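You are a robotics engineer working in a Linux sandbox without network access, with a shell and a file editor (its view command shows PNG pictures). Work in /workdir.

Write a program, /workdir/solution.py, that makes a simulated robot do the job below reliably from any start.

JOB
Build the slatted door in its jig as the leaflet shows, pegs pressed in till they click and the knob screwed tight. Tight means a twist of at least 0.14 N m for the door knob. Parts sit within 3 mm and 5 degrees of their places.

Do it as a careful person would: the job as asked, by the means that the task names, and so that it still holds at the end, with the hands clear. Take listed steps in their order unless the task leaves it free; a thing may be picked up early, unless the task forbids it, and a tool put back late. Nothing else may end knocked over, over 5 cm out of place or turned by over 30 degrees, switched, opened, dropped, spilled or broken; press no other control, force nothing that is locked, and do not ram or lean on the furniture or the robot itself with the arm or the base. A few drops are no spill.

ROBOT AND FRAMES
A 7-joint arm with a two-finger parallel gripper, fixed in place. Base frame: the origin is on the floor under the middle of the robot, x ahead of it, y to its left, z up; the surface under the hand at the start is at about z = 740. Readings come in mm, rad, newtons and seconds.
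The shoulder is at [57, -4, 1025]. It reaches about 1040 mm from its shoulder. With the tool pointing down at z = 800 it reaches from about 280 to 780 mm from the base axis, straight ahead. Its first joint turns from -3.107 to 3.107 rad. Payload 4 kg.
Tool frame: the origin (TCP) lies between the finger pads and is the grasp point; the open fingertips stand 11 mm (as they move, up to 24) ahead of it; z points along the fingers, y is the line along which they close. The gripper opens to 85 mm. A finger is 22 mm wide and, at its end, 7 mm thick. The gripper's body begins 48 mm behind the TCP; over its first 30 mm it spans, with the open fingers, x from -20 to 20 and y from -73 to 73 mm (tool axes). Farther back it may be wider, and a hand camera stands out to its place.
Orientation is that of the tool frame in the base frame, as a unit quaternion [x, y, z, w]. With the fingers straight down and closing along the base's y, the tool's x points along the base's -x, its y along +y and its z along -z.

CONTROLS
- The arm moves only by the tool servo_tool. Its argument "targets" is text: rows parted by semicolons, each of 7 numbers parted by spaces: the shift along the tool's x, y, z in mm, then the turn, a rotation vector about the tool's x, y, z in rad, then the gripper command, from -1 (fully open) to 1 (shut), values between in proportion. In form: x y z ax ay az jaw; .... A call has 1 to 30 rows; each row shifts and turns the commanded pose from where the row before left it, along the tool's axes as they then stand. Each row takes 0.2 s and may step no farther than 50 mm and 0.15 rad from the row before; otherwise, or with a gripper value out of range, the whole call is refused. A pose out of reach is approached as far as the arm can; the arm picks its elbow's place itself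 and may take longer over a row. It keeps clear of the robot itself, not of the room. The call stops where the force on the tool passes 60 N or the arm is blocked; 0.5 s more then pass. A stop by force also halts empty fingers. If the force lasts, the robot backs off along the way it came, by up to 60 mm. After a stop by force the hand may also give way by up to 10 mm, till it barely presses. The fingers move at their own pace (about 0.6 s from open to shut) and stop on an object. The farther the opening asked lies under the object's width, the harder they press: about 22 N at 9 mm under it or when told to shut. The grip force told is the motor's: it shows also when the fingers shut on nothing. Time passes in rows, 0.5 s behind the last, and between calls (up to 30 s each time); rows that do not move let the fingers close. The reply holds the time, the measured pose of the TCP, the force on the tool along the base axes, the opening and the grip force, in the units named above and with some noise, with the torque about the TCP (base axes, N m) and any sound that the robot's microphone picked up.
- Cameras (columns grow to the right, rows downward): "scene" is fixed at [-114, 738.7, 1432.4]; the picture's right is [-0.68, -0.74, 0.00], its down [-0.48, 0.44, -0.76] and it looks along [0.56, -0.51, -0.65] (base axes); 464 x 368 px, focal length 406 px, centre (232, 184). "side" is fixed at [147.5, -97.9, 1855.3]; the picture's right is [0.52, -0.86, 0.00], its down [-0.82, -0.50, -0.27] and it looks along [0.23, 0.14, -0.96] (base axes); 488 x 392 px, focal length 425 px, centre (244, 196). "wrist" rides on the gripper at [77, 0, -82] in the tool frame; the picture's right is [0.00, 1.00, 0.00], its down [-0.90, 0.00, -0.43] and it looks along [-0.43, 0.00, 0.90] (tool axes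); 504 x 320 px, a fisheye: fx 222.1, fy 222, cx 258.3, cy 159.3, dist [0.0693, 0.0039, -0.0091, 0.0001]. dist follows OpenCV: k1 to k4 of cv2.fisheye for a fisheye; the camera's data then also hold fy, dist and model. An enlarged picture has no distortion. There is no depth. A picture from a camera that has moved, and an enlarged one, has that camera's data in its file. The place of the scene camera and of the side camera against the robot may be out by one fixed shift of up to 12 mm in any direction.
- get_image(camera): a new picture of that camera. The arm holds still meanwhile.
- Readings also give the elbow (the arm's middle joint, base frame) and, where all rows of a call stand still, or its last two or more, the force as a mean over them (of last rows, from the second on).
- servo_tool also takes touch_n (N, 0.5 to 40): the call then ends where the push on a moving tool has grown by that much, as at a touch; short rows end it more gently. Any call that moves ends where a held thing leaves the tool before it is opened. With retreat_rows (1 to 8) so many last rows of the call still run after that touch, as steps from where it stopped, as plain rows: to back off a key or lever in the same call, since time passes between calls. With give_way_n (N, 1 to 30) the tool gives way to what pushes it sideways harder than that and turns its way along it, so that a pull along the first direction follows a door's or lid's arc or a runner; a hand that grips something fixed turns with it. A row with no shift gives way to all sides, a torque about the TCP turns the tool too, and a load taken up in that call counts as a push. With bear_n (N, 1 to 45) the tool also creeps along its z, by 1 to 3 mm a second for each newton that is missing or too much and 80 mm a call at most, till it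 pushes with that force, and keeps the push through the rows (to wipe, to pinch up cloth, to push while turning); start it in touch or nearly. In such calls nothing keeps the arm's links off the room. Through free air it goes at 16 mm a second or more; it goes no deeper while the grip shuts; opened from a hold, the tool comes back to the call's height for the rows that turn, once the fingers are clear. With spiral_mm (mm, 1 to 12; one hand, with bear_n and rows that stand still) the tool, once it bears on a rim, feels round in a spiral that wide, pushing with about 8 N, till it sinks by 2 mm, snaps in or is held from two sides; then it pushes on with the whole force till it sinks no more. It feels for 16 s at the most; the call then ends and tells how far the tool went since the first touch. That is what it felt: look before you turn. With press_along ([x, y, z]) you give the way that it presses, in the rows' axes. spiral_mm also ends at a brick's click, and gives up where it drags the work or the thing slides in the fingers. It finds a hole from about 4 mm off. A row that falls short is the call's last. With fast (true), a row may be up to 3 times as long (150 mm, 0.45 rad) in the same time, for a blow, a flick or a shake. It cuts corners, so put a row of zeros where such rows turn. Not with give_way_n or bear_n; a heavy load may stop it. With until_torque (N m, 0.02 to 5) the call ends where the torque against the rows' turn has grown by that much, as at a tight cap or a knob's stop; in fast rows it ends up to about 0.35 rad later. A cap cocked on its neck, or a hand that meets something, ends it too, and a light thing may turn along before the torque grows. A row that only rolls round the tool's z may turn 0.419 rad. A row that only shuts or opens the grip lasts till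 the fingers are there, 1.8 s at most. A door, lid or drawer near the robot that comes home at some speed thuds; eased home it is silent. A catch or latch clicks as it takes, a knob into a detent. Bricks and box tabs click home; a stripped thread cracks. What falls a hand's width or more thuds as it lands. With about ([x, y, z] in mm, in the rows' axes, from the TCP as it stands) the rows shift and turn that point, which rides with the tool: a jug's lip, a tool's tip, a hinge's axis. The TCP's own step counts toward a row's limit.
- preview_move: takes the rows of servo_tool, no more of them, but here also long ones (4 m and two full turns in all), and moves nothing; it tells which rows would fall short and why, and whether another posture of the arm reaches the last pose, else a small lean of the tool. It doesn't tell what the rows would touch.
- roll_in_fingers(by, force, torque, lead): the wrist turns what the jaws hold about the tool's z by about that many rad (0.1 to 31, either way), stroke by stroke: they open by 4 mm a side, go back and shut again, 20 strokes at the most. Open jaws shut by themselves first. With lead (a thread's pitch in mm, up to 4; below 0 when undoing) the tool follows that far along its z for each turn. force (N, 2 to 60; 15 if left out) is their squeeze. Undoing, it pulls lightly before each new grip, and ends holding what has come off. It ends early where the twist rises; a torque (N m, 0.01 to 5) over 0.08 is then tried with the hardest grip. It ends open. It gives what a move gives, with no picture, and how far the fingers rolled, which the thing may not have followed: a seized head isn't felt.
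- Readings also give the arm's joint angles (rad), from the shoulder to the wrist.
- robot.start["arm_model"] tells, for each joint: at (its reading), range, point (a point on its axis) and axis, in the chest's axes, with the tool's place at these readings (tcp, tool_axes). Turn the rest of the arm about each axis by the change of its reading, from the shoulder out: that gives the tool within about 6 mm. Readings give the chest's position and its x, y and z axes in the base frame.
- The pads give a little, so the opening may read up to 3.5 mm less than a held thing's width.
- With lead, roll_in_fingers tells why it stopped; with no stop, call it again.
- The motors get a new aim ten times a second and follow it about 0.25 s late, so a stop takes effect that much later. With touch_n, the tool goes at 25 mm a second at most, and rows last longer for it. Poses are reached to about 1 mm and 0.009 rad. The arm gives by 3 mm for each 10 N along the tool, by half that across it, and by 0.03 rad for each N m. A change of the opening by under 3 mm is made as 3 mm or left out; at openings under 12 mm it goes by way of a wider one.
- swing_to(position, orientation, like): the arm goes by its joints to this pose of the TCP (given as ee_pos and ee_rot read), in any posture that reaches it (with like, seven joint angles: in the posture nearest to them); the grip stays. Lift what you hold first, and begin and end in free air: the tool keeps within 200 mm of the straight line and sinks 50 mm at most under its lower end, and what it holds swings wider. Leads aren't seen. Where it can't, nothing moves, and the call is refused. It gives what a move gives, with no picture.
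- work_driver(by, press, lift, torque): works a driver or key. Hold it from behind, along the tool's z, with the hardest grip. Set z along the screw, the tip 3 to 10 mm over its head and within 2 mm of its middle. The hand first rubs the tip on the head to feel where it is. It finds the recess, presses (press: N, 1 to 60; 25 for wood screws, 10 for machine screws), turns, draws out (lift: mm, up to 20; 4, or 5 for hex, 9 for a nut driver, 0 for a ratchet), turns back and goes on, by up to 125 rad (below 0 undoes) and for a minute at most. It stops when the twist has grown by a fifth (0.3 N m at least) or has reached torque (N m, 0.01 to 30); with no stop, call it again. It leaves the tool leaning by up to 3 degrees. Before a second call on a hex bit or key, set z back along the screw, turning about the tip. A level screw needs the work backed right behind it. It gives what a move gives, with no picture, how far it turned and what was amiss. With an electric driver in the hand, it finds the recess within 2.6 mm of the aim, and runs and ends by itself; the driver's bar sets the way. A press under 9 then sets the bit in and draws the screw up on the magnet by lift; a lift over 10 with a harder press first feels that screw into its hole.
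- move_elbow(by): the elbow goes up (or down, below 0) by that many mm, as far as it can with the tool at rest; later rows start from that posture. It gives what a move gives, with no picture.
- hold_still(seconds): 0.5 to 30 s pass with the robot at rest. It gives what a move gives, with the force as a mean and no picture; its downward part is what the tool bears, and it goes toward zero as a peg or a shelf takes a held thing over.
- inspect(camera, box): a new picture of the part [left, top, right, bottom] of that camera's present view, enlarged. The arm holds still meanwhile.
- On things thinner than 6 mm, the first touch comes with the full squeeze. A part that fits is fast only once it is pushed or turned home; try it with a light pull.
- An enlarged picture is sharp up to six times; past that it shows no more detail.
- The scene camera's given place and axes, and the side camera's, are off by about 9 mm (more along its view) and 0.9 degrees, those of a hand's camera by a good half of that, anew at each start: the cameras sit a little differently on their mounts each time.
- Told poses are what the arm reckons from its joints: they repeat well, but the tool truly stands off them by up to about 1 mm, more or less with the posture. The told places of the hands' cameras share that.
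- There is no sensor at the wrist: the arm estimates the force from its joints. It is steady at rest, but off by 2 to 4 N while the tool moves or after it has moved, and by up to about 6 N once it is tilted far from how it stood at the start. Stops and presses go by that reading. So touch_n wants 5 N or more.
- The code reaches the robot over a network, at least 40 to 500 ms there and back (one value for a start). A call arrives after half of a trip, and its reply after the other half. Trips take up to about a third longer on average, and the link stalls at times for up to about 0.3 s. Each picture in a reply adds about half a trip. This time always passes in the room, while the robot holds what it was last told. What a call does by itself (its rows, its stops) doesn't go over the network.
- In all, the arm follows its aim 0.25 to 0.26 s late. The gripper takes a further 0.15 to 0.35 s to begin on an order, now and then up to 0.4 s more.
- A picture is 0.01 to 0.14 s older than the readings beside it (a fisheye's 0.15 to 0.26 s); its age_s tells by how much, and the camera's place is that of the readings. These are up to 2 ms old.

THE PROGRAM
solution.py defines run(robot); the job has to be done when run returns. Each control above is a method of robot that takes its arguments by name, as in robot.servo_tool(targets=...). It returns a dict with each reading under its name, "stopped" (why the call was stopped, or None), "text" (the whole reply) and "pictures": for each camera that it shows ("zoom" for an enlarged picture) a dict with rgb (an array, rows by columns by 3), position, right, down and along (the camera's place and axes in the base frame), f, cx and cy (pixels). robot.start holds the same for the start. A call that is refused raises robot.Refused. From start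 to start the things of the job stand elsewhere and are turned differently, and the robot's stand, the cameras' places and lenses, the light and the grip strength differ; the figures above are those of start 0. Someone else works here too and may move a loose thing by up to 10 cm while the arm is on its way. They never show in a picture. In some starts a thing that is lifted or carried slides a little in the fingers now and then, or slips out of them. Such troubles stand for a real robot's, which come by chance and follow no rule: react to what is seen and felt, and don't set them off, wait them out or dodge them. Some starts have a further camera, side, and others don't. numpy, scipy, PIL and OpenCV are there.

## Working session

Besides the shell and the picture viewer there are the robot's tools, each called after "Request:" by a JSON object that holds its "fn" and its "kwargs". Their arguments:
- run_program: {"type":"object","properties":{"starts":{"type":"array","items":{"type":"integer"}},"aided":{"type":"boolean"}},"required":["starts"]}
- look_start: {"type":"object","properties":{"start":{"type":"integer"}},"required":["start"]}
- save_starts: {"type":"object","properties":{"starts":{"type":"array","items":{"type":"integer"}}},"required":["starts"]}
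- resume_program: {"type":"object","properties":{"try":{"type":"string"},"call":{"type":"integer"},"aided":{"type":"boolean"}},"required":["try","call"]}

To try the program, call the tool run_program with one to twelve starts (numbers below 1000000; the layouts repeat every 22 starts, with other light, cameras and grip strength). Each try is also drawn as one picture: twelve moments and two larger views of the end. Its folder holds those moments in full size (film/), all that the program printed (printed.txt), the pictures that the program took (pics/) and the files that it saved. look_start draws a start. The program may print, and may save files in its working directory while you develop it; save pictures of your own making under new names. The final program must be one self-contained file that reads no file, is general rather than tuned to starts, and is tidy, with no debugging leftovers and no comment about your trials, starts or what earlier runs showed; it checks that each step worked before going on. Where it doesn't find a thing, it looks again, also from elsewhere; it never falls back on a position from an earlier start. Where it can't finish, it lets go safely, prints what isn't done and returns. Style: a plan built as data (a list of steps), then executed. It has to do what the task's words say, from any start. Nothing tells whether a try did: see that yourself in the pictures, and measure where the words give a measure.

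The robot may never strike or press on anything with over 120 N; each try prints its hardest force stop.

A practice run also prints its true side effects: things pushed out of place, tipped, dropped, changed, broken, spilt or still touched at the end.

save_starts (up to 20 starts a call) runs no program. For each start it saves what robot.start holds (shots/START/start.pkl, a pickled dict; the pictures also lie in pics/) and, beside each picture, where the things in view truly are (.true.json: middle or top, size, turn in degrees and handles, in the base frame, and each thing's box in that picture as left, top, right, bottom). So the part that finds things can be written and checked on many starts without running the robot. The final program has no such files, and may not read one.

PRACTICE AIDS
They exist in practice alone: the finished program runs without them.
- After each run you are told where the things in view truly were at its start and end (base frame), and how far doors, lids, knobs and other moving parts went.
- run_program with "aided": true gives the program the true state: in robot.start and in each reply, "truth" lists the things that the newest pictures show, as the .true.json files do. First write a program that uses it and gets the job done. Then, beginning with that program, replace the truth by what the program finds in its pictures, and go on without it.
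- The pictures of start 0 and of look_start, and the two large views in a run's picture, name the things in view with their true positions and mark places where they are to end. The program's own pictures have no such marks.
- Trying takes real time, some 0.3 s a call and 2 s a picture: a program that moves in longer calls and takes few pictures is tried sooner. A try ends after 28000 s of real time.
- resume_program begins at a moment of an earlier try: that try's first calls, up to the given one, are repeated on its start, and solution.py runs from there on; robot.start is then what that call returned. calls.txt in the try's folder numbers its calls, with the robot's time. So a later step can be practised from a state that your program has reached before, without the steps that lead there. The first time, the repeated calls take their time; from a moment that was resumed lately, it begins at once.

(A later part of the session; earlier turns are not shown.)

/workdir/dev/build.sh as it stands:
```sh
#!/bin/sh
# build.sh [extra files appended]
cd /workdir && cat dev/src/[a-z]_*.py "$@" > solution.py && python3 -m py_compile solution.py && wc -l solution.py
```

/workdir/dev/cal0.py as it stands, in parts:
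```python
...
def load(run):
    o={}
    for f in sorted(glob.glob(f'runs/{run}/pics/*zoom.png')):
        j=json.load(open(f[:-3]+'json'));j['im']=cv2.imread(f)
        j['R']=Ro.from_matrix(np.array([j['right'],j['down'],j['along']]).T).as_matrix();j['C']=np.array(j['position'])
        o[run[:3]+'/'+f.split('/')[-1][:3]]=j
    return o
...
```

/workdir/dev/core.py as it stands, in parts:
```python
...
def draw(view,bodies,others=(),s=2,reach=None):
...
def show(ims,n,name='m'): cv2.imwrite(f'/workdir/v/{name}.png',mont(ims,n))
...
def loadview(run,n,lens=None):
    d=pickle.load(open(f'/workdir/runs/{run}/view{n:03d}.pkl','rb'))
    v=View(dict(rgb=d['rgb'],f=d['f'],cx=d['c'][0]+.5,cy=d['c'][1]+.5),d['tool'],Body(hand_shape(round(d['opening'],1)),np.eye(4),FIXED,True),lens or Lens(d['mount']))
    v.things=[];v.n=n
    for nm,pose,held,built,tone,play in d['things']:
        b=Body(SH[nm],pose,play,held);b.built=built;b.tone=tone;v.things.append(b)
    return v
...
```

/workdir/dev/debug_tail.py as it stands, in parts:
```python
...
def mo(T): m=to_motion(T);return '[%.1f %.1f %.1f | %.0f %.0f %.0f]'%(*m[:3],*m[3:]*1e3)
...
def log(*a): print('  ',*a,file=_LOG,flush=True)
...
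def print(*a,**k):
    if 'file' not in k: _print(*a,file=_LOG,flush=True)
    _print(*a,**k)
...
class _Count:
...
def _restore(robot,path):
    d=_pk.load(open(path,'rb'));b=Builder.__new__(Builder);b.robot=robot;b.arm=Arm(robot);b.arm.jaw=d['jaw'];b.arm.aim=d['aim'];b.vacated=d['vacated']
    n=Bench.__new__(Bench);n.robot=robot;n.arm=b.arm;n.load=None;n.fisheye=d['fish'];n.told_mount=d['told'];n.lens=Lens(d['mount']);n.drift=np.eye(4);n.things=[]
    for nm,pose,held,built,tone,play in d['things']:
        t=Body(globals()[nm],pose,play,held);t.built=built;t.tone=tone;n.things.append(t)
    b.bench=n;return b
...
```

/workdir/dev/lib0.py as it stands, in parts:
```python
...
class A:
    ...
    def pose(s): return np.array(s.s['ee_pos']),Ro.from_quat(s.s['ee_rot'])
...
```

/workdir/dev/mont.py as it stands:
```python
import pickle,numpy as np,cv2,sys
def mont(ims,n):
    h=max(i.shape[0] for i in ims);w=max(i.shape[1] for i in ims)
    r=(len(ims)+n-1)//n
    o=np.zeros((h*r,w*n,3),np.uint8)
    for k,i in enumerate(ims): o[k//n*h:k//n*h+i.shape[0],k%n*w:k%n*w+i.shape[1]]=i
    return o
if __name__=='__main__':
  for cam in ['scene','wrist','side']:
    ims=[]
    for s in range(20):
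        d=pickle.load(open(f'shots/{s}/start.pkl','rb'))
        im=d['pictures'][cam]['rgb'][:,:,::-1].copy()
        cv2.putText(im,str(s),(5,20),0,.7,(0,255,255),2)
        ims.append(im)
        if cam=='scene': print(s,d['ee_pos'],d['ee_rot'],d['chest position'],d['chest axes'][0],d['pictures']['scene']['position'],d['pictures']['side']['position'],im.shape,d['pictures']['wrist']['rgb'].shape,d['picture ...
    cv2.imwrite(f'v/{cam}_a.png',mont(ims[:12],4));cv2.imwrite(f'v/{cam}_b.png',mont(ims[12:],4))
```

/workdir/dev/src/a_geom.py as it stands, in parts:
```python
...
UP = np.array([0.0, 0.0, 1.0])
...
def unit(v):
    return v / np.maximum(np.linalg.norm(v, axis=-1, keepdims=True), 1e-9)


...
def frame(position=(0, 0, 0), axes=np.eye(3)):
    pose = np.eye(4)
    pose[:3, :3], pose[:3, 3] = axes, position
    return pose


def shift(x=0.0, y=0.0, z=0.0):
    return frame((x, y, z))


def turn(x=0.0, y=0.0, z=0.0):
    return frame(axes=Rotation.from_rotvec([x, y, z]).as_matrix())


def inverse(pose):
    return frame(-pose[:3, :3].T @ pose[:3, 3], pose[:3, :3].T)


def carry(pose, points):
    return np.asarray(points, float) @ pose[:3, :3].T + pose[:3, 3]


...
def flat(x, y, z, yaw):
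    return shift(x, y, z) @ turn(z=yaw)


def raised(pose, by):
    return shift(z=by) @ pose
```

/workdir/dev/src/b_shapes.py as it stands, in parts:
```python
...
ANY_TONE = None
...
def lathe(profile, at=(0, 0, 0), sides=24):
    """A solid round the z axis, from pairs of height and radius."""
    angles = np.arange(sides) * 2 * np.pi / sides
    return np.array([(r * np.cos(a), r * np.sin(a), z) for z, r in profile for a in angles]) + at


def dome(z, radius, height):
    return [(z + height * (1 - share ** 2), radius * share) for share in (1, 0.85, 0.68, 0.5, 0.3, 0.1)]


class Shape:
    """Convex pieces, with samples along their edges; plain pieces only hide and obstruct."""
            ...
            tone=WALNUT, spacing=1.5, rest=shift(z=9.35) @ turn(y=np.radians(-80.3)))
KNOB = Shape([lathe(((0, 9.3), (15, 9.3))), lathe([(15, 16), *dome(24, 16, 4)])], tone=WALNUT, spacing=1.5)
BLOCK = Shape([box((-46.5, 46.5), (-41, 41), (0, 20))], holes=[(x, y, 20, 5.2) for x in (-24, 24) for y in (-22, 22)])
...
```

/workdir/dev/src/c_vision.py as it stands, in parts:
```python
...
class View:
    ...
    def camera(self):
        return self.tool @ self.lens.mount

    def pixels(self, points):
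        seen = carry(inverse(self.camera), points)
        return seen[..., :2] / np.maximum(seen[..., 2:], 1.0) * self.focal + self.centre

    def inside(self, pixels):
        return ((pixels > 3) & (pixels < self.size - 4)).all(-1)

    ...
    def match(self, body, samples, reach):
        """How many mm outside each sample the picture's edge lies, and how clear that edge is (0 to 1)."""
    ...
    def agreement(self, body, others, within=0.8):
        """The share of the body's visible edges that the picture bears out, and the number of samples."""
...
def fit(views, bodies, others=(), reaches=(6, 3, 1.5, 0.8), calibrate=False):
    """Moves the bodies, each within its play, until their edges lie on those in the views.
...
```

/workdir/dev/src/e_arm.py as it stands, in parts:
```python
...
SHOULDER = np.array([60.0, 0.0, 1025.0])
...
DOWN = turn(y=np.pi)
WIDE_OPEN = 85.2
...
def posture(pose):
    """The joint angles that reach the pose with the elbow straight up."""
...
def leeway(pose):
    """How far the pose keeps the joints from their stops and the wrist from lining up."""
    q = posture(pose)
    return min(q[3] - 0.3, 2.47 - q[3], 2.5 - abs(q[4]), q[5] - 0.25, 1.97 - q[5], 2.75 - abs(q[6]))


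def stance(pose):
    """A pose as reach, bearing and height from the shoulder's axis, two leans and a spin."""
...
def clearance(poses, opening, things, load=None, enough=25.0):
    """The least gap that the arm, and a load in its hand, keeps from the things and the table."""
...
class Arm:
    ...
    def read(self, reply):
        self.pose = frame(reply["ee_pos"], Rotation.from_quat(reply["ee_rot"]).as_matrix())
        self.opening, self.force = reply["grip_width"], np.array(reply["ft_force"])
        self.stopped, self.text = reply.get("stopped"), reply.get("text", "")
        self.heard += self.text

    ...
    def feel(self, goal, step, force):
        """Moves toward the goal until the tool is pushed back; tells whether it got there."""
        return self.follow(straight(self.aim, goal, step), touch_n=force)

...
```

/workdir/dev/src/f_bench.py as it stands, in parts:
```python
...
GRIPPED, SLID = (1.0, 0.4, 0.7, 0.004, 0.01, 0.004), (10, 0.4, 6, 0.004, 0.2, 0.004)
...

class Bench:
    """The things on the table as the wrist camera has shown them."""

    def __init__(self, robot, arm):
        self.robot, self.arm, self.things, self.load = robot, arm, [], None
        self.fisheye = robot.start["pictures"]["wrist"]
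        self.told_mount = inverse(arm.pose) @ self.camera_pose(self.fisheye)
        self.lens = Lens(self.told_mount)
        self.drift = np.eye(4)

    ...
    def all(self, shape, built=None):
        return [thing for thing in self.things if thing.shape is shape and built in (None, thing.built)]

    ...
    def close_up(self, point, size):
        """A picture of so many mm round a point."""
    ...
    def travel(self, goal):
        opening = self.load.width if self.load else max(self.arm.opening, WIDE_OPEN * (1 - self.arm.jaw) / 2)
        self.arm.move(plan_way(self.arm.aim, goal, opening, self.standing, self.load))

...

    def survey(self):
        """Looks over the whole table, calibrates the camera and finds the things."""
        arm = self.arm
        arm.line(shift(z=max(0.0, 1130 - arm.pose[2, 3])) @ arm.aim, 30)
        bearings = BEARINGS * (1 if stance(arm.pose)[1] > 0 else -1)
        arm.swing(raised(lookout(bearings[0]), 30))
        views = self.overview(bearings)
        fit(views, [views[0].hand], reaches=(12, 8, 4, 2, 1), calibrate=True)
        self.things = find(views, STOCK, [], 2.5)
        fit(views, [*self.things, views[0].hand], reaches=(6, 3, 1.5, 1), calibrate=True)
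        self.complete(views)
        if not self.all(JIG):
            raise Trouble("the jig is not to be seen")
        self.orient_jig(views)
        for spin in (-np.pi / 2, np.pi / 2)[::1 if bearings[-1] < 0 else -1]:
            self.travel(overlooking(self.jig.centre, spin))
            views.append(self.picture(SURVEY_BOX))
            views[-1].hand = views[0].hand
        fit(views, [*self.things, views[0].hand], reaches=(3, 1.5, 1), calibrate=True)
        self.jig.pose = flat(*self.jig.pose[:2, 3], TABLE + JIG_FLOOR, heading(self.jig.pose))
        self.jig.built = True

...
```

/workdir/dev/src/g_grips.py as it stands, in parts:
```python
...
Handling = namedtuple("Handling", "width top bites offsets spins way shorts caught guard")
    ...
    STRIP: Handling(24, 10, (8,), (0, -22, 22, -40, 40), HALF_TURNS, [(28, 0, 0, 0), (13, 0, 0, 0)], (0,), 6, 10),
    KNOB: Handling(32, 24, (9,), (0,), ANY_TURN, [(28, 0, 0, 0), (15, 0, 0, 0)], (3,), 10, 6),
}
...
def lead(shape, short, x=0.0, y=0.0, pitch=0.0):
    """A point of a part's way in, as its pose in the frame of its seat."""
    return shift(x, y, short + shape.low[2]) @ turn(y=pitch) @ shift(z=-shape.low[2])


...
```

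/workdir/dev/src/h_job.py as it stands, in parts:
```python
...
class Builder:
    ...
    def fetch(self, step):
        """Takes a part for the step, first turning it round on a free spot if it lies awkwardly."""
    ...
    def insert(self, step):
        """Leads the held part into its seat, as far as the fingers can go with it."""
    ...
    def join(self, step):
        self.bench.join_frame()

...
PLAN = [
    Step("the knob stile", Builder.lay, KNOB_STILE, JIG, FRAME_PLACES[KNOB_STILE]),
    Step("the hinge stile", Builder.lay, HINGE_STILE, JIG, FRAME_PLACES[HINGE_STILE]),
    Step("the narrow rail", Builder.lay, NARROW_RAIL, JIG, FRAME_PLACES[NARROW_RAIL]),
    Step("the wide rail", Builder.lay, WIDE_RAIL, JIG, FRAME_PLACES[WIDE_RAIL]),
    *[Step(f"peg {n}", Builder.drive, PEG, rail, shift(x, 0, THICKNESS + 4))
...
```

View /workdir/v/a.png

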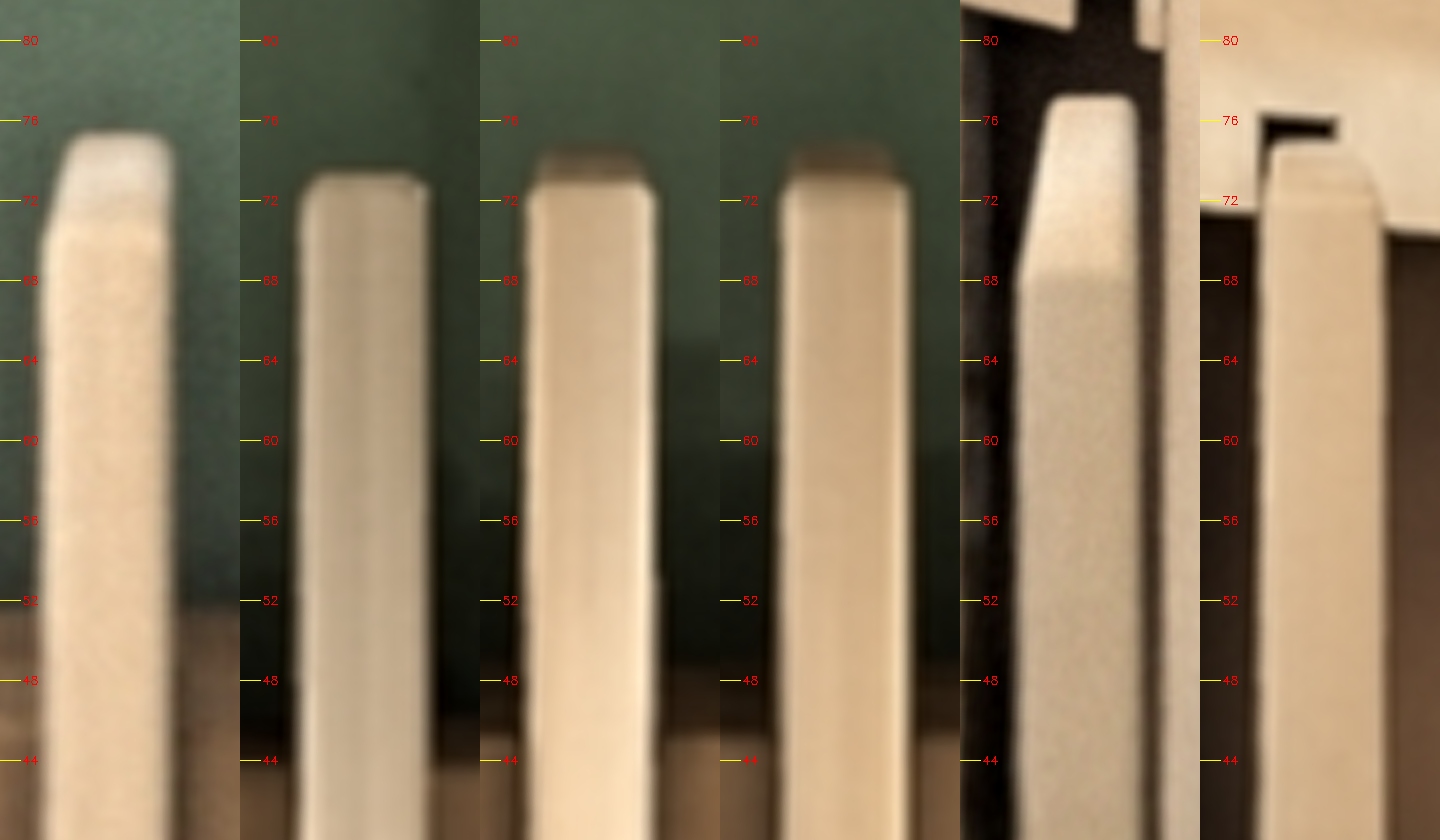

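View /workdir/v/b.png

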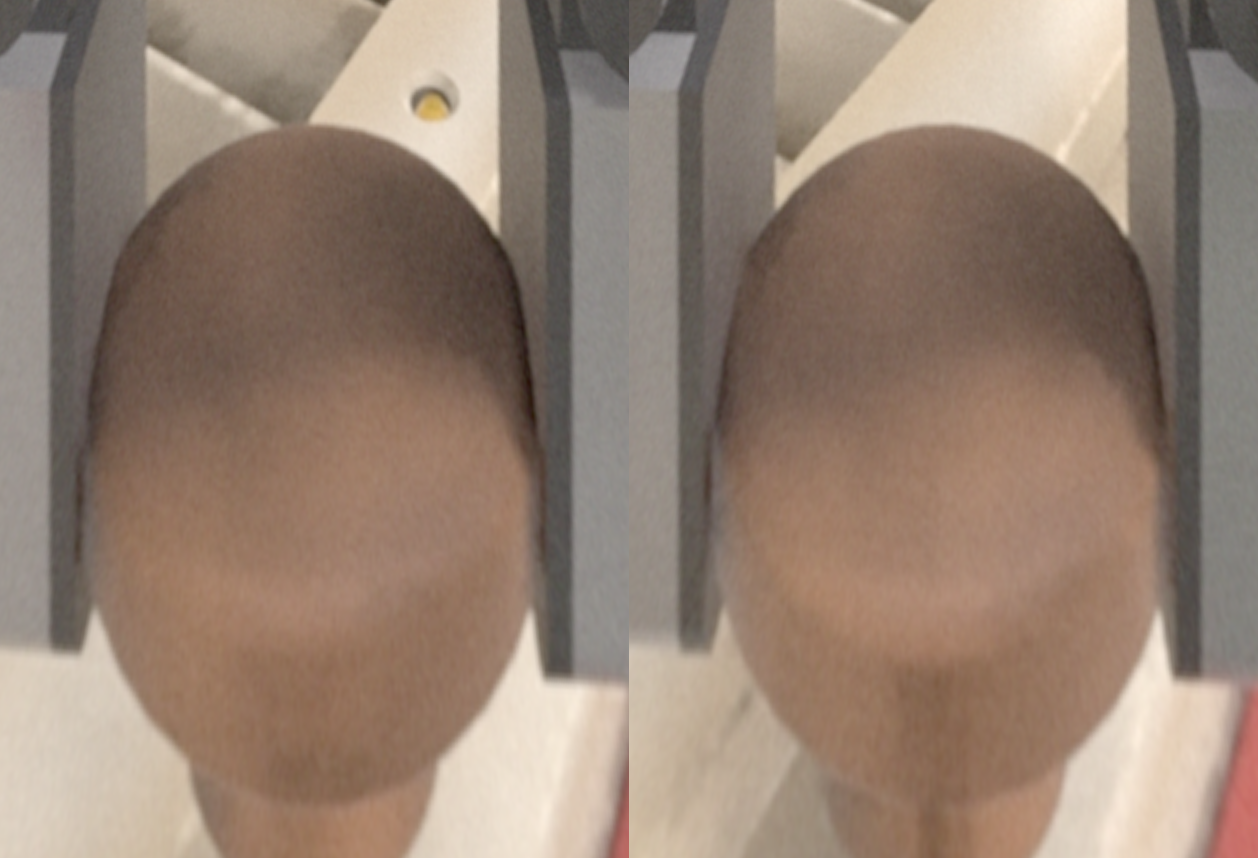

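```bash
cd /workdir; cat > dev/p3.py <<'E'
exec(open('/workdir/dev/core.py').read())
ims=[]
for n in (93,95):
    v=loadview('014_start1',n);P=shift(0,0,34.95)@DOWN;P=v.tool@P
    eye=carry(inverse(P),v.camera[:3,3]);s=unit(np.cross(UP,eye))
    z,r=np.mgrid[0:-30:-.05,-15:15:.05]
    px=v.pixels(carry(P,z[...,None]*UP+r[...,None]*s)).astype(np.float32)
    im=cv2.remap(v.rgb,px,None,cv2.INTER_CUBIC);im=(255*(im.clip(0,255)/255)**.8).astype(np.uint8)[:,:,::-1].copy();ims.append(im)
for n in range(8):
    v=loadview('014_start1',n);c=np.array([334.2,-573.4,753]);p=v.pixels(c)
    if v.inside(p):
        eye=v.camera[:3,3]-(334.2,-573.4,740);print(n,eye);s=unit(np.cross(UP,eye))
        z,r=np.mgrid[52:-26:-.13,-39:39:.13]
        px=v.pixels(z[...,None]*UP+r[...,None]*s+(334.2,-573.4,740)).astype(np.float32)
        ims.append(cv2.remap(v.rgb,px,None,cv2.INTER_CUBIC).clip(0,255).astype(np.uint8)[:,:,::-1].copy())
show(ims,2,'b')
E
python3 dev/p3.py; sed -n 334,352p runs/014_start1/calls.txt
```

```text
0 [-157.29   54.32  466.5 ]
1 [ 93.95 187.67 465.15]
334 732.2 s servo_tool
335 734.1 s servo_tool
336 734.3 s inspect
337 741.8 s servo_tool
338 743.4 s servo_tool
339 743.6 s inspect
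340 749.5 s servo_tool
341 749.7 s inspect
342 752.2 s servo_tool
343 754.1 s servo_tool
344 755.8 s servo_tool
345 757.9 s servo_tool
346 762.8 s servo_tool
347 763.0 s inspect
348 763.3 s inspect
349 764.9 s servo_tool
350 766.9 s servo_tool
351 767.1 s inspect
352 792.7 s roll_in_fingers
```

View /workdir/v/b.png

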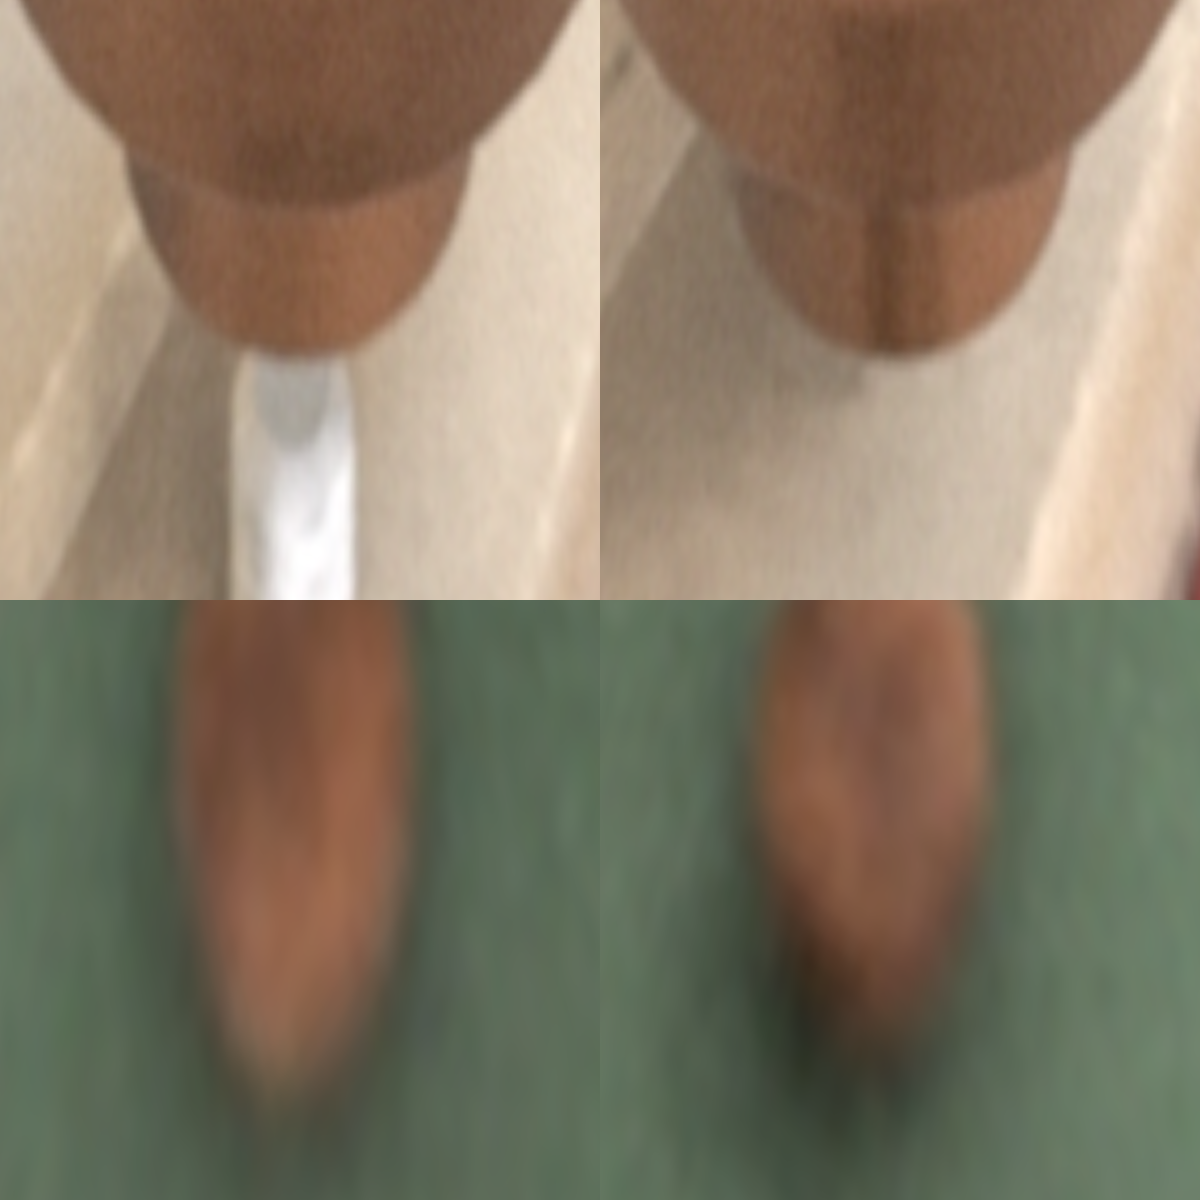

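```bash
cd /workdir; python3 - <<'E'
import re
p='dev/src/b_shapes.py';s=open(p).read()
s=s.replace("KNOB = Shape([lathe(((0, 9.3), (15, 9.3))), lathe([(15, 16), *dome(24, 16, 4)])]","KNOB = Shape([lathe(((0, 9), (16, 9))), lathe([(16, 15), *dome(25, 15, 3.5)])]")
open(p,'w').write(s)
p='dev/src/g_grips.py';s=open(p).read()
s=s.replace("KNOB: Handling(32, 24, (9,)","KNOB: Handling(30, 25, (11,)")
open(p,'w').write(s)
E
cat > dev/p4.py <<'E'
exec(open('/workdir/dev/core.py').read())
ims=[]
for n in (91,92,93,95):
    v=loadview('014_start1',n);b=[b for b in v.things if b.shape is KNOB][0];o=[t for t in v.things if t is not b]
    if b.held: b.pose=shift(1.8,0,34.95)@DOWN;b.play=GRIPPED;b.tone=ANY_TONE
    else: b.pose=flat(*b.pose[:2,3],740,0)
    fit([v],[b],o,(5,2.5,1.2,.7));print(n,mo(b.pose),v.agreement(b,o,.5));ims.append(draw(v,[b],o,1))
show(ims,2)
E
python3 dev/p4.py
cat > dev/t_knob.py <<'E'
def run(robot):
    cv2.setNumThreads(1)
    robot=_Count(robot)
    b=_restore(robot,'/workdir/runs/014_start1/state18.pkl');step=PLAN[18];arm=b.arm;bench=b.bench
    k=bench.all(KNOB)[0];k.pose=flat(*k.pose[:2,3],740,0)
    b.fetch(step);body=bench.load
    seat=b.seat(step)
    # spin so that the wrist has the longest way
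    opts=[(posture(seat@lead(KNOB,28)@turn(z=a)@inverse(body.pose))[6],a) for a in np.arange(0,6.28,.1)]
    for q,a in opts[:3]: log(q,a)
    t=seat@lead(KNOB,28)@inverse(body.pose);d=posture(t@turn(z=.1))[6]-posture(t)[6];log('dq',d)
    q,a=min(opts,key=lambda o:abs(o[0]+np.sign(d)*2.6))
    body.pose=body.pose@turn(z=-a)
    seat=b.insert(step)
    log('CALL',robot.n)
    def st(tag,r): log(tag,mo(inverse(seat)@arm.pose@body.pose),'F',arm.force,'M',r['moment'],'q',r['joint angles'] if 'joint angles' in r else list(r.keys()),arm.opening)
    for i in range(3):
        r=robot.servo_tool(targets=';'.join(['0 0 0 0 0 0.4 1']*4),bear_n=5,until_torque=0.3,about=[float(x) for x in body.pose[:3,3]]);arm.read(r);st('turn',r)
    arm.aim=arm.pose
    bench.close_up(carry(arm.pose,body.centre),90)
    log('CALL',robot.n)
    ok=arm.feel(raised(arm.pose,3),0.5,6);log('pull',ok,arm.force,mo(inverse(seat)@arm.pose@body.pose))
    print('END',robot.n)
E
dev/build.sh dev/debug_tail.py dev/t_knob.py
```

```text
91 [ 337.63 -572.7   739.8    -0.      0.06    3.07] (np.float64(1.0), 66)
92 [ 337.09 -573.2   739.86    0.04    0.02   27.85] (np.float64(1.0000000000000002), 71)
93 [   2.01    0.02   34.63   -0.01 3134.51   -0.02] (np.float64(0.9890737485877193), 73)
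95 [   2.      0.06   34.61   -0.03 3135.99   -0.22] (np.float64(0.9803401512346398), 73)
1405 solution.py
```

View /workdir/v/m.png

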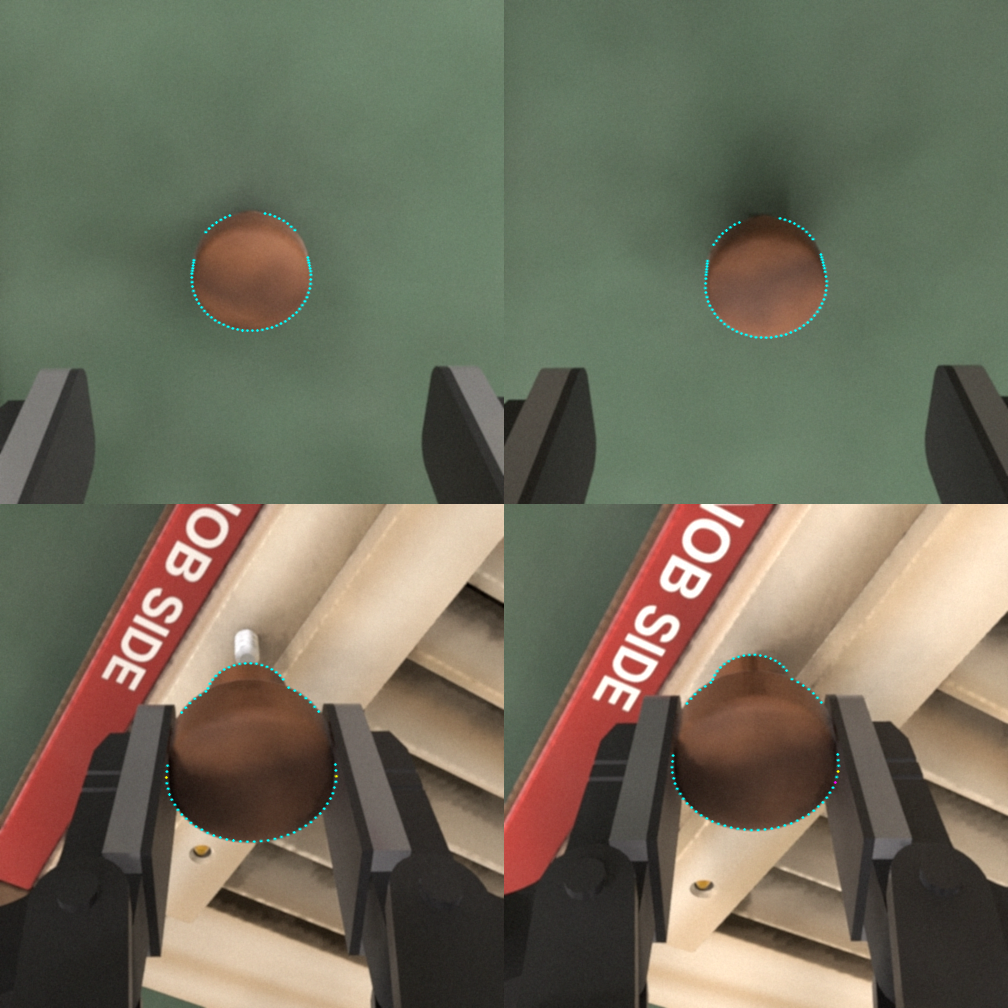

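Request:
{"fn": "resume_program", "kwargs": {"try": "014_start1", "call": 336, "aided": true}}

```text
start 1: the program ran to its end; ended at 770 s after 17 calls; force stops 0; side effects: lv knob is still touched; picture: runs/015_start1/film.png
truly, at the start (base frame, mm): knob stile middle [437.0, 93.0, 760.0], turned 178.0 degrees; hinge stile middle [411.0, 203.0, 760.0], turned 0.0 degrees; narrow door rail middle [362.0, 292.0, 755.0], turned -102.0 degrees; wide door rail middle [381.0, 409.0, 755.0], turned -79.0 degrees; door slat middle [497.0, -341.0, 762.0], turned -141.0 degrees; door slat middle [505.0, -375.0, 762.0], turned -141.0 degrees; door slat middle [512.0, -409.0, 762.0], turned -138.0 degrees; door slat middle [520.0, -444.0, 762.0], turned -138.0 degrees; door slat middle [528.0, -478.0, 762.0], turned -138.0 degrees; door slat middle [536.0, -512.0, 762.0], turned -138.0 degrees; door slat middle [543.0, -546.0, 762.0], turned -140.0 degrees; cover strip middle [360.0, -400.0, 745.0], turned -110.0 degrees; cover strip middle [260.0, -349.0, 745.0], turned 73.0 degrees; walnut peg middle [594.0, 186.0, 747.0], turned 136.0 degrees; walnut peg middle [593.0, 221.0, 747.0], turned 135.0 degrees; walnut peg middle [652.0, 389.0, 747.0], turned 157.0 degrees
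truly, at the end (base frame, mm): knob stile middle [346.0, -105.0, 773.0], turned -90.0 degrees; hinge stile middle [523.0, -105.0, 772.0], turned -90.0 degrees; narrow door rail middle [433.0, 16.0, 767.0], turned -90.0 degrees; wide door rail middle [433.0, -221.0, 767.0], turned -90.0 degrees; door slat middle [433.0, -23.0, 769.0], turned 90.0 degrees; door slat middle [433.0, -49.0, 769.0], turned 90.0 degrees; door slat middle [434.0, -75.0, 769.0], turned 90.0 degrees; door slat middle [433.0, -101.0, 769.0], turned 90.0 degrees; door slat middle [432.0, -127.0, 769.0], turned 90.0 degrees; door slat middle [433.0, -153.0, 769.0], turned 90.0 degrees; door slat middle [433.0, -179.0, 769.0], turned 90.0 degrees; cover strip middle [356.0, -100.0, 787.0], turned -90.0 degrees; cover strip middle [510.0, -100.0, 787.0], turned -90.0 degrees; walnut peg middle [520.0, 16.0, 774.0], turned 79.0 degrees; walnut peg middle [346.0, -221.0, 774.0], turned 48.0 degrees; walnut peg middle [520.0, -221.0, 774.0], turned 101.0 degrees
END 17
```

```bash
cd /workdir; cut -c1-260 runs/015_start1/log.txt; cat runs/015_start1/calls.txt | tail -20
```

```text
   [734.3] [355.2, -166.3, 851.4] 85.1 1.12 times; it has an f, cx and cy of its own
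   spot KNOB 0 1.00/74 [1.3 0.1 -0.1 | -0 -0 26]
   choice 9.9 [30.    7.    4.19  3.  ] stance [637.09  -1.12 777.61  -0.    -0.     4.81] q [-1.12  1.04  0.    1.04  0.    1.06  1.67]
   gripped 29.1 err [0.1 0.0 -0.0 | -4 1 1] [-0.8  0.6  0.7]
   1.396951456412423 0.0
   1.4969462652718248 0.1
   1.5969410590765218 0.2
   dq -0.10000000000000009
   TRUTH before unseen []
   held 1 [1.03 0.94] [-0.4 0.0 0.3 | 0 -8 -0]
   door 2 drift [-0.1 -0.3 0.4 | 0 -0 0] FRAM 0.81/248 [ 0.35 -0.26 -0.01]
   [757.0] [333.2, -100.9, 825.8] 29.1 stopped in row 8: TOUCH
   down [-0.1 -0.1  1.3] [0.0 0.9 5.9 | 4 -2 3] stopped in row 8: the force on the tool changed by as much a
   TRUTH before unseen []
   held 3 [1.01 0.93] [-0.1 0.0 0.2 | -0 -6 0]
   proud 5.9 short 3
   CALL 12
   turn [-0.1 -0.9 5.2 | -10 -17 -1602] F [-2.3  1.3  6. ] M [0.01, -0.08, 0.02] q [-1.222, 0.86, -1.346, 2.281, 1.08, 0.986, -0.176] 29.1
   turn [-2.0 -0.3 4.9 | 34 24 3080] F [-1.9  4.7  3.9] M [0.25, -0.21, 0.0] q [-1.042, 0.567, -0.918, 2.283, 0.764, 0.649, -1.405] 29.1
   turn [-1.5 1.7 4.7 | 23 4 1483] F [-0.2  5.8  4.5] M [-0.05, -0.38, -0.05] q [-0.67, 0.41, -0.391, 2.3, 0.318, 0.482, -2.529] 29.7
   CALL 16
   [770.4] [333.2, -100.4, 824.7] 29.7 stopped in row 8: TOUCH
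   pull False [ 1.6  3.7 -0.1] [-1.5 1.3 4.7 | 22 2 1476]
END 17
334 732.2 s servo_tool
335 734.1 s servo_tool
336 734.3 s inspect
337 739.3 s servo_tool
338 739.5 s inspect
339 742.2 s servo_tool
340 744.1 s servo_tool
341 746.1 s servo_tool
342 748.2 s servo_tool
343 752.6 s servo_tool
344 752.8 s inspect
345 753.1 s inspect
346 754.7 s servo_tool
347 757.0 s servo_tool
348 757.2 s inspect
349 761.6 s servo_tool
350 764.7 s servo_tool
351 767.8 s servo_tool
352 768.0 s inspect
353 770.4 s servo_tool
```

```bash
cd /workdir; cat > solution.py <<'E'
import re
def short(r): return ' | '.join(l for l in r['text'].split('\n') if not re.match('(elbow|chest position|chest axes|mean force|ee_rot):',l))
def run(robot):
    print(list(robot.start.keys()))
    for i in range(4):
        r=robot.roll_in_fingers(by=31,lead=1,torque=0.2);print(short(r))
        if 'rolled: 3' not in r['text']: break
    print([k for k in r.keys()])
    robot.inspect(camera='wrist',box=[160,60,360,260])
E
```

```text
(no output)
```

Request:
{"fn": "resume_program", "kwargs": {"try": "015_start1", "call": 353}}

```text
start 1: the program ran to its end; ended at 834 s after 2 calls; force stops 0; side effects: none; picture: runs/016_start1/film.png
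truly, at the start (base frame, mm): knob stile middle [437.0, 93.0, 760.0], turned 178.0 degrees; hinge stile middle [411.0, 203.0, 760.0], turned 0.0 degrees; narrow door rail middle [362.0, 292.0, 755.0], turned -102.0 degrees; wide door rail middle [381.0, 409.0, 755.0], turned -79.0 degrees; door slat middle [497.0, -341.0, 762.0], turned -141.0 degrees; door slat middle [505.0, -375.0, 762.0], turned -141.0 degrees; door slat middle [512.0, -409.0, 762.0], turned -138.0 degrees; door slat middle [520.0, -444.0, 762.0], turned -138.0 degrees; door slat middle [528.0, -478.0, 762.0], turned -138.0 degrees; door slat middle [536.0, -512.0, 762.0], turned -138.0 degrees; door slat middle [543.0, -546.0, 762.0], turned -140.0 degrees; cover strip middle [360.0, -400.0, 745.0], turned -110.0 degrees; cover strip middle [260.0, -349.0, 745.0], turned 73.0 degrees; walnut peg middle [594.0, 186.0, 747.0], turned 136.0 degrees; walnut peg middle [593.0, 221.0, 747.0], turned 135.0 degrees; walnut peg middle [652.0, 389.0, 747.0], turned 157.0 degrees
truly, at the end (base frame, mm): knob stile middle [346.0, -105.0, 773.0], turned -90.0 degrees; hinge stile middle [523.0, -105.0, 772.0], turned -90.0 degrees; narrow door rail middle [433.0, 16.0, 767.0], turned -90.0 degrees; wide door rail middle [433.0, -221.0, 767.0], turned -90.0 degrees; door slat middle [433.0, -23.0, 769.0], turned 90.0 degrees; door slat middle [433.0, -49.0, 769.0], turned 90.0 degrees; door slat middle [433.0, -75.0, 769.0], turned 90.0 degrees; door slat middle [433.0, -101.0, 769.0], turned 90.0 degrees; door slat middle [432.0, -127.0, 769.0], turned 90.0 degrees; door slat middle [433.0, -153.0, 769.0], turned 90.0 degrees; door slat middle [433.0, -179.0, 769.0], turned 90.0 degrees; cover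 strip middle [356.0, -100.0, 787.0], turned -90.0 degrees; cover strip middle [510.0, -100.0, 787.0], turned -90.0 degrees; walnut peg middle [520.0, 16.0, 774.0], turned 79.0 degrees; walnut peg middle [346.0, -221.0, 774.0], turned 48.0 degrees; walnut peg middle [520.0, -221.0, 774.0], turned 100.0 degrees
['stopped', 'text', 't', 'ee_pos', 'ee_rot', 'ft_force', 'moment', 'grip_width', 'gripper_force', 'joint angles', 'elbow', "joints allow a turn about the tool's z of", 'chest position', 'chest axes', 'stopped in row 8', 'pictures', 'arm_model']
t: 833.8 | ee_pos: [333.5, -100.4, 823.3] | ft_force: [-0.4, 0.4, -1.3] | moment: [0.06, 0.03, 0.03] | grip_width: 44.5 | gripper_force: 0.0 | joint angles: [0.532, 0.709, 1.312, 2.339, -0.965, 0.871, -3.025] | fingers rolled: 14.486 | strokes: 6
['stopped', 'text', 't', 'ee_pos', 'ee_rot', 'ft_force', 'mean force', 'moment', 'grip_width', 'gripper_force', 'joint angles', 'elbow', 'chest position', 'chest axes', 'fingers rolled', 'strokes', 'pictures']
```

```bash
cd /workdir; cat > solution.py <<'E'
import re
def short(r): return ' | '.join(l for l in r['text'].split('\n') if not re.match('(elbow|chest position|chest axes|mean force):',l))
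def run(robot):
    print(short(robot.start))
    for i in range(5):
        r=robot.roll_in_fingers(by=31,lead=1,torque=0.2);print(short(r),'STOPPED',r['stopped'])
        if 'stop' in r['text']: break
    robot.inspect(camera='wrist',box=[160,60,360,260])
E
```

```text
(no output)
```

Request:
{"fn": "resume_program", "kwargs": {"try": "015_start1", "call": 353}}

```text
start 1: the program ran to its end; ended at 934 s after 4 calls; force stops 0; side effects: none; picture: runs/017_start1/film.png
truly, at the start (base frame, mm): knob stile middle [437.0, 93.0, 760.0], turned 178.0 degrees; hinge stile middle [411.0, 203.0, 760.0], turned 0.0 degrees; narrow door rail middle [362.0, 292.0, 755.0], turned -102.0 degrees; wide door rail middle [381.0, 409.0, 755.0], turned -79.0 degrees; door slat middle [497.0, -341.0, 762.0], turned -141.0 degrees; door slat middle [505.0, -375.0, 762.0], turned -141.0 degrees; door slat middle [512.0, -409.0, 762.0], turned -138.0 degrees; door slat middle [520.0, -444.0, 762.0], turned -138.0 degrees; door slat middle [528.0, -478.0, 762.0], turned -138.0 degrees; door slat middle [536.0, -512.0, 762.0], turned -138.0 degrees; door slat middle [543.0, -546.0, 762.0], turned -140.0 degrees; cover strip middle [360.0, -400.0, 745.0], turned -110.0 degrees; cover strip middle [260.0, -349.0, 745.0], turned 73.0 degrees; walnut peg middle [594.0, 186.0, 747.0], turned 136.0 degrees; walnut peg middle [593.0, 221.0, 747.0], turned 135.0 degrees; walnut peg middle [652.0, 389.0, 747.0], turned 157.0 degrees
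truly, at the end (base frame, mm): knob stile middle [346.0, -105.0, 772.0], turned -90.0 degrees; hinge stile middle [523.0, -105.0, 772.0], turned -90.0 degrees; narrow door rail middle [433.0, 16.0, 767.0], turned -90.0 degrees; wide door rail middle [433.0, -221.0, 767.0], turned -90.0 degrees; door slat middle [433.0, -22.0, 769.0], turned 90.0 degrees; door slat middle [433.0, -48.0, 769.0], turned 90.0 degrees; door slat middle [434.0, -74.0, 769.0], turned 90.0 degrees; door slat middle [433.0, -100.0, 769.0], turned 90.0 degrees; door slat middle [433.0, -126.0, 769.0], turned 90.0 degrees; door slat middle [433.0, -152.0, 769.0], turned 90.0 degrees; door slat middle [433.0, -178.0, 769.0], turned 90.0 degrees; cover strip middle [356.0, -100.0, 787.0], turned -90.0 degrees; cover strip middle [510.0, -100.0, 787.0], turned -90.0 degrees; walnut peg middle [520.0, 16.0, 774.0], turned 79.0 degrees; walnut peg middle [346.0, -221.0, 774.0], turned 48.0 degrees; walnut peg middle [520.0, -221.0, 774.0], turned 101.0 degrees
t: 770.4 | ee_pos: [333.2, -100.4, 824.6] | ee_rot: [-0.287, 0.958, 0.003, 0.001] | ft_force: [1.6, 3.7, -0.1] | moment: [-0.04, 0.0, -0.08] | grip_width: 29.7 | gripper_force: 34.4 | joint angles: [-0.667, 0.408, -0.386, 2.304, 0.314, 0.48, -2.531] | joints allow a turn about the tool's z of: [2.269, -6.283] | stopped in row 8: the force on the tool changed by as much as was asked; the commanded pose now lies on the row's line, as far along as the tool got
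t: 833.8 | ee_pos: [333.5, -100.4, 823.3] | ee_rot: [0.621, 0.784, 0.0, -0.003] | ft_force: [-0.4, 0.4, -1.3] | moment: [0.06, 0.03, 0.03] | grip_width: 44.5 | gripper_force: 0.0 | joint angles: [0.532, 0.709, 1.312, 2.339, -0.965, 0.871, -3.025] | fingers rolled: 14.486 | strokes: 6 STOPPED None
t: 894.0 | ee_pos: [333.6, -100.1, 822.2] | ee_rot: [0.623, 0.783, -0.002, -0.004] | ft_force: [-0.8, -0.3, 0.1] | moment: [0.05, -0.14, 0.02] | grip_width: 44.5 | gripper_force: 0.1 | joint angles: [0.541, 0.731, 1.332, 2.337, -0.979, 0.892, -3.016] | fingers rolled: 12.566 | strokes: 5 STOPPED None
t: 933.8 | ee_pos: [333.8, -99.8, 821.8] | ee_rot: [-0.116, 0.993, 0.005, -0.001] | ft_force: [-0.6, 0.0, -1.2] | moment: [0.02, -0.02, 0.0] | grip_width: 44.5 | gripper_force: 0.1 | joint angles: [0.318, 0.503, 0.913, 2.335, -0.731, 0.621, -1.745] | fingers rolled: 5.62 | strokes: 4 | stopped: the twist at the wrist rose to the torque asked for STOPPED the twist at the wrist rose to the torque asked for
```

```bash
cd /workdir; ls runs/017_start1 runs/017_start1/pics
```

```text
runs/017_start1:
calls.txt
film
film.png
pics
printed.txt
solution.py

runs/017_start1/pics:
406_zoom.json
406_zoom.png
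```

View /workdir/runs/017_start1/pics/406_zoom.png

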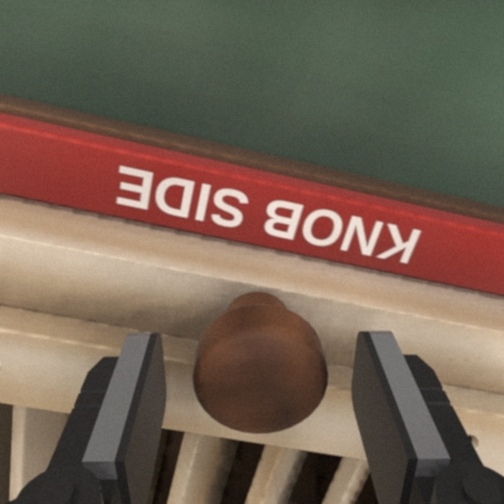

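View /workdir/runs/017_start1/film.png

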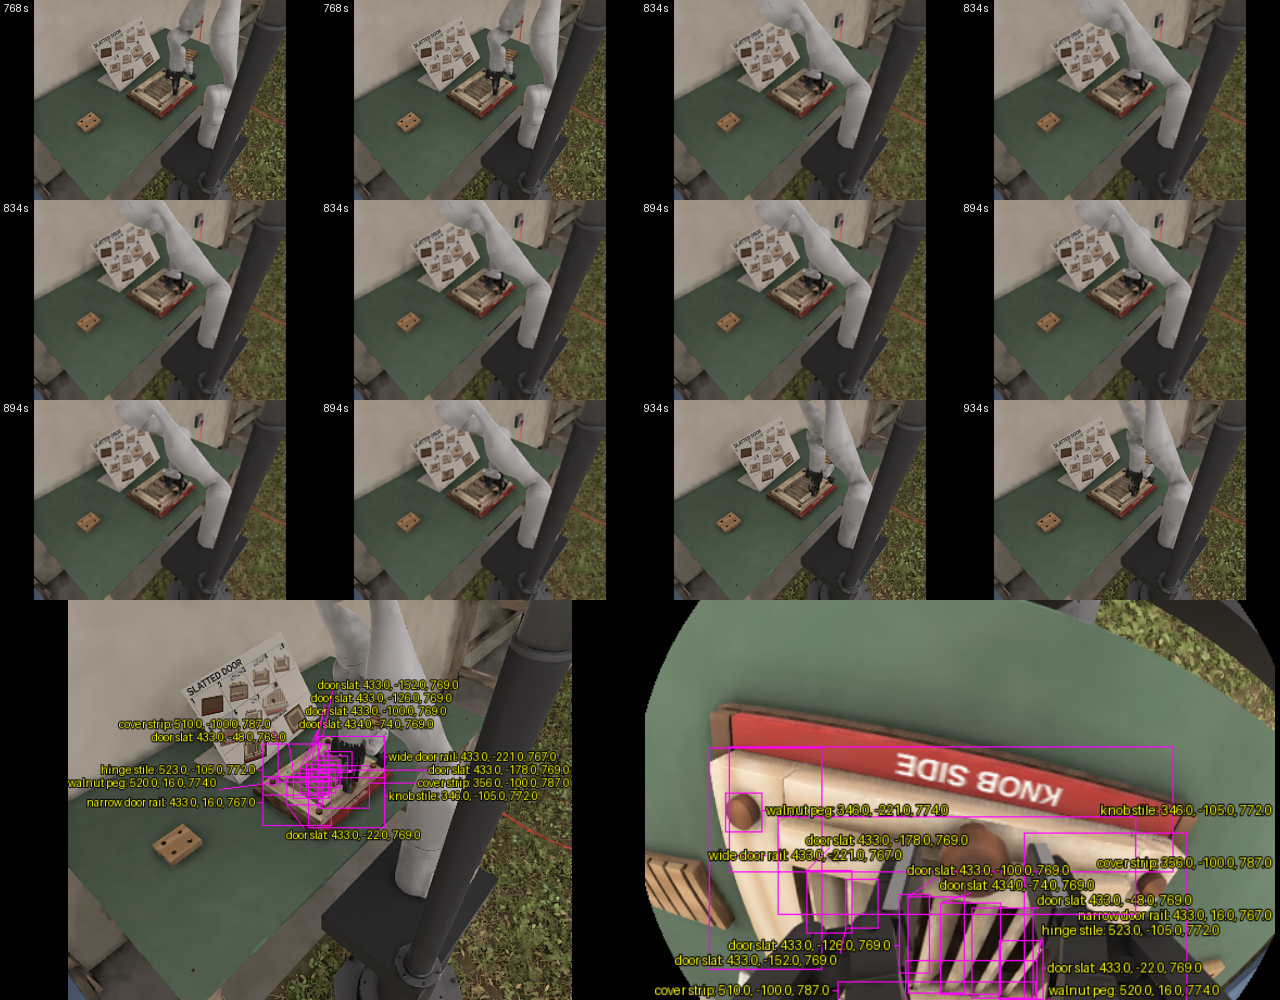

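```bash
cd /workdir; python3 - <<'E'
p='dev/src/f_bench.py';s=open(p).read()
s=s.replace('''class Bench:
''','''def viewpoints(point, mount, things):
    """Up to three poses of the tool, far apart, in which the camera looks at the point from above."""
    toward, poses = np.arctan2(*(point - SHOULDER)[1::-1]), []
    for tilt, side, spin in product((0.42, 0.21, 0.63), np.arange(12) * np.pi / 6, (0, -0.8, 0.8)):
        axes = turn(z=toward + side) @ turn(y=tilt) @ turn(z=spin - side - np.pi / 2) @ turn(x=np.pi)
        pose = frame(point) @ axes @ shift(0, 45, -290) @ inverse(mount)
        wide = all(np.linalg.norm((pose @ mount - other @ mount)[:2, 3]) > 150 for other in poses)
        if wide and leeway(pose) > 0.1 and clearance([pose], WIDE_OPEN, things) > 20:
            poses.append(pose)
    return poses[:3]


class Bench:
''')
s=s.replace('''    def survey(self):''','''    def look_round(self, point):
        """Pictures of the place round a point, from several sides."""
        views = []
        for pose in viewpoints(point, self.lens.mount, self.standing):
            self.travel(pose)
            views.append(self.close_up(point, 320))
        return views

    def survey(self):''')
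open(p,'w').write(s)
E
cat > dev/p5.py <<'E'
exec(open('/workdir/dev/core.py').read())
v=loadview('014_start1',10);th=v.things
for p in [(433,-100),(330,-100),(540,-100),(520,-444),(652,389),(260,-349),(334,-573),(700,-100),(620,-620),(250,300)]:
    P=np.r_[p,760.];ps=viewpoints(P,v.lens.mount,th)
    print(p,[((q@v.lens.mount)[:3,3]-P).round() for q in ps],[stance(q).round(2)[3:] for q in ps][:1], [round(q[2,3]) for q in ps])
E
python3 dev/p5.py; python3 -c "
import json,glob
d=json.load(open(glob.glob('/workdir/shots/1/pics/*scene*.true.json')[0]));print((d if isinstance(d,list) else d['things'])[4])"
```

```text
(433, -100) [array([ 75., -20., 283.]), array([-13., 126., 265.]), array([-120., -104.,  247.])] [array([ 0.01, -0.04,  3.15])] [969, 938, 904]
(330, -100) [array([ 72., -27., 283.]), array([ 22., 149., 252.]), array([ -81., -128.,  252.])] [array([ 0.01, -0.04,  3.16])] [969, 914, 912]
(540, -100) [array([ 76., -16., 283.]), array([-20., 125., 265.]), array([-114., -111.,  247.])] [array([ 0.01, -0.04,  3.15])] [969, 938, 904]
(520, -444) [array([ 56., -54., 283.]), array([ 50., 116., 265.]), array([-144.,   59.,  249.])] [array([ 0.01, -0.04,  3.15])] [969, 938, 907]
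(652, 389) [array([-45.,  95., 274.]), array([-152.,  -31.,  249.]), array([ -31., -141.,  256.])] [array([-0.36, -0.22,  3.13])] [954, 909, 919]
(260, -349) [array([ 38., -67., 283.]), array([ 80.,  98., 265.]), array([-158.,   12.,  247.])] [array([ 0.01, -0.04,  3.15])] [969, 938, 904]
(334, -573) [array([ 33., -70., 283.]), array([ 87.,  92., 265.]), array([-114.,  106.,  249.])] [array([ 0.01, -0.04,  3.15])] [969, 938, 907]
(700, -100) [array([ 76., -12., 283.]), array([-26., 124., 265.]), array([-152.,  -34.,  249.])] [array([ 0.01, -0.04,  3.15])] [969, 938, 907]
(620, -620) [array([ 58., 113., 265.]), array([-122.,   87.,  252.]), array([-157.,  -81.,  234.])] [array([-0.43, -0.43,  3.15])] [938, 914, 914]
(250, 300) [array([ 41.,  65., 283.]), array([-142.,   53.,  252.]), array([  64., -145.,  247.])] [array([ 0.01, -0.04,  3.16])] [969, 914, 904]
{'name': 'door slat', 'centre': [497.0, -341.0, 762.0], 'size': [28.0, 145.0, 6.0], 'yaw': -141.0, 'tilt': 90, 'foot_top_z': [748.0, 776.0], 'box': [248, 113, 286, 132]}
```

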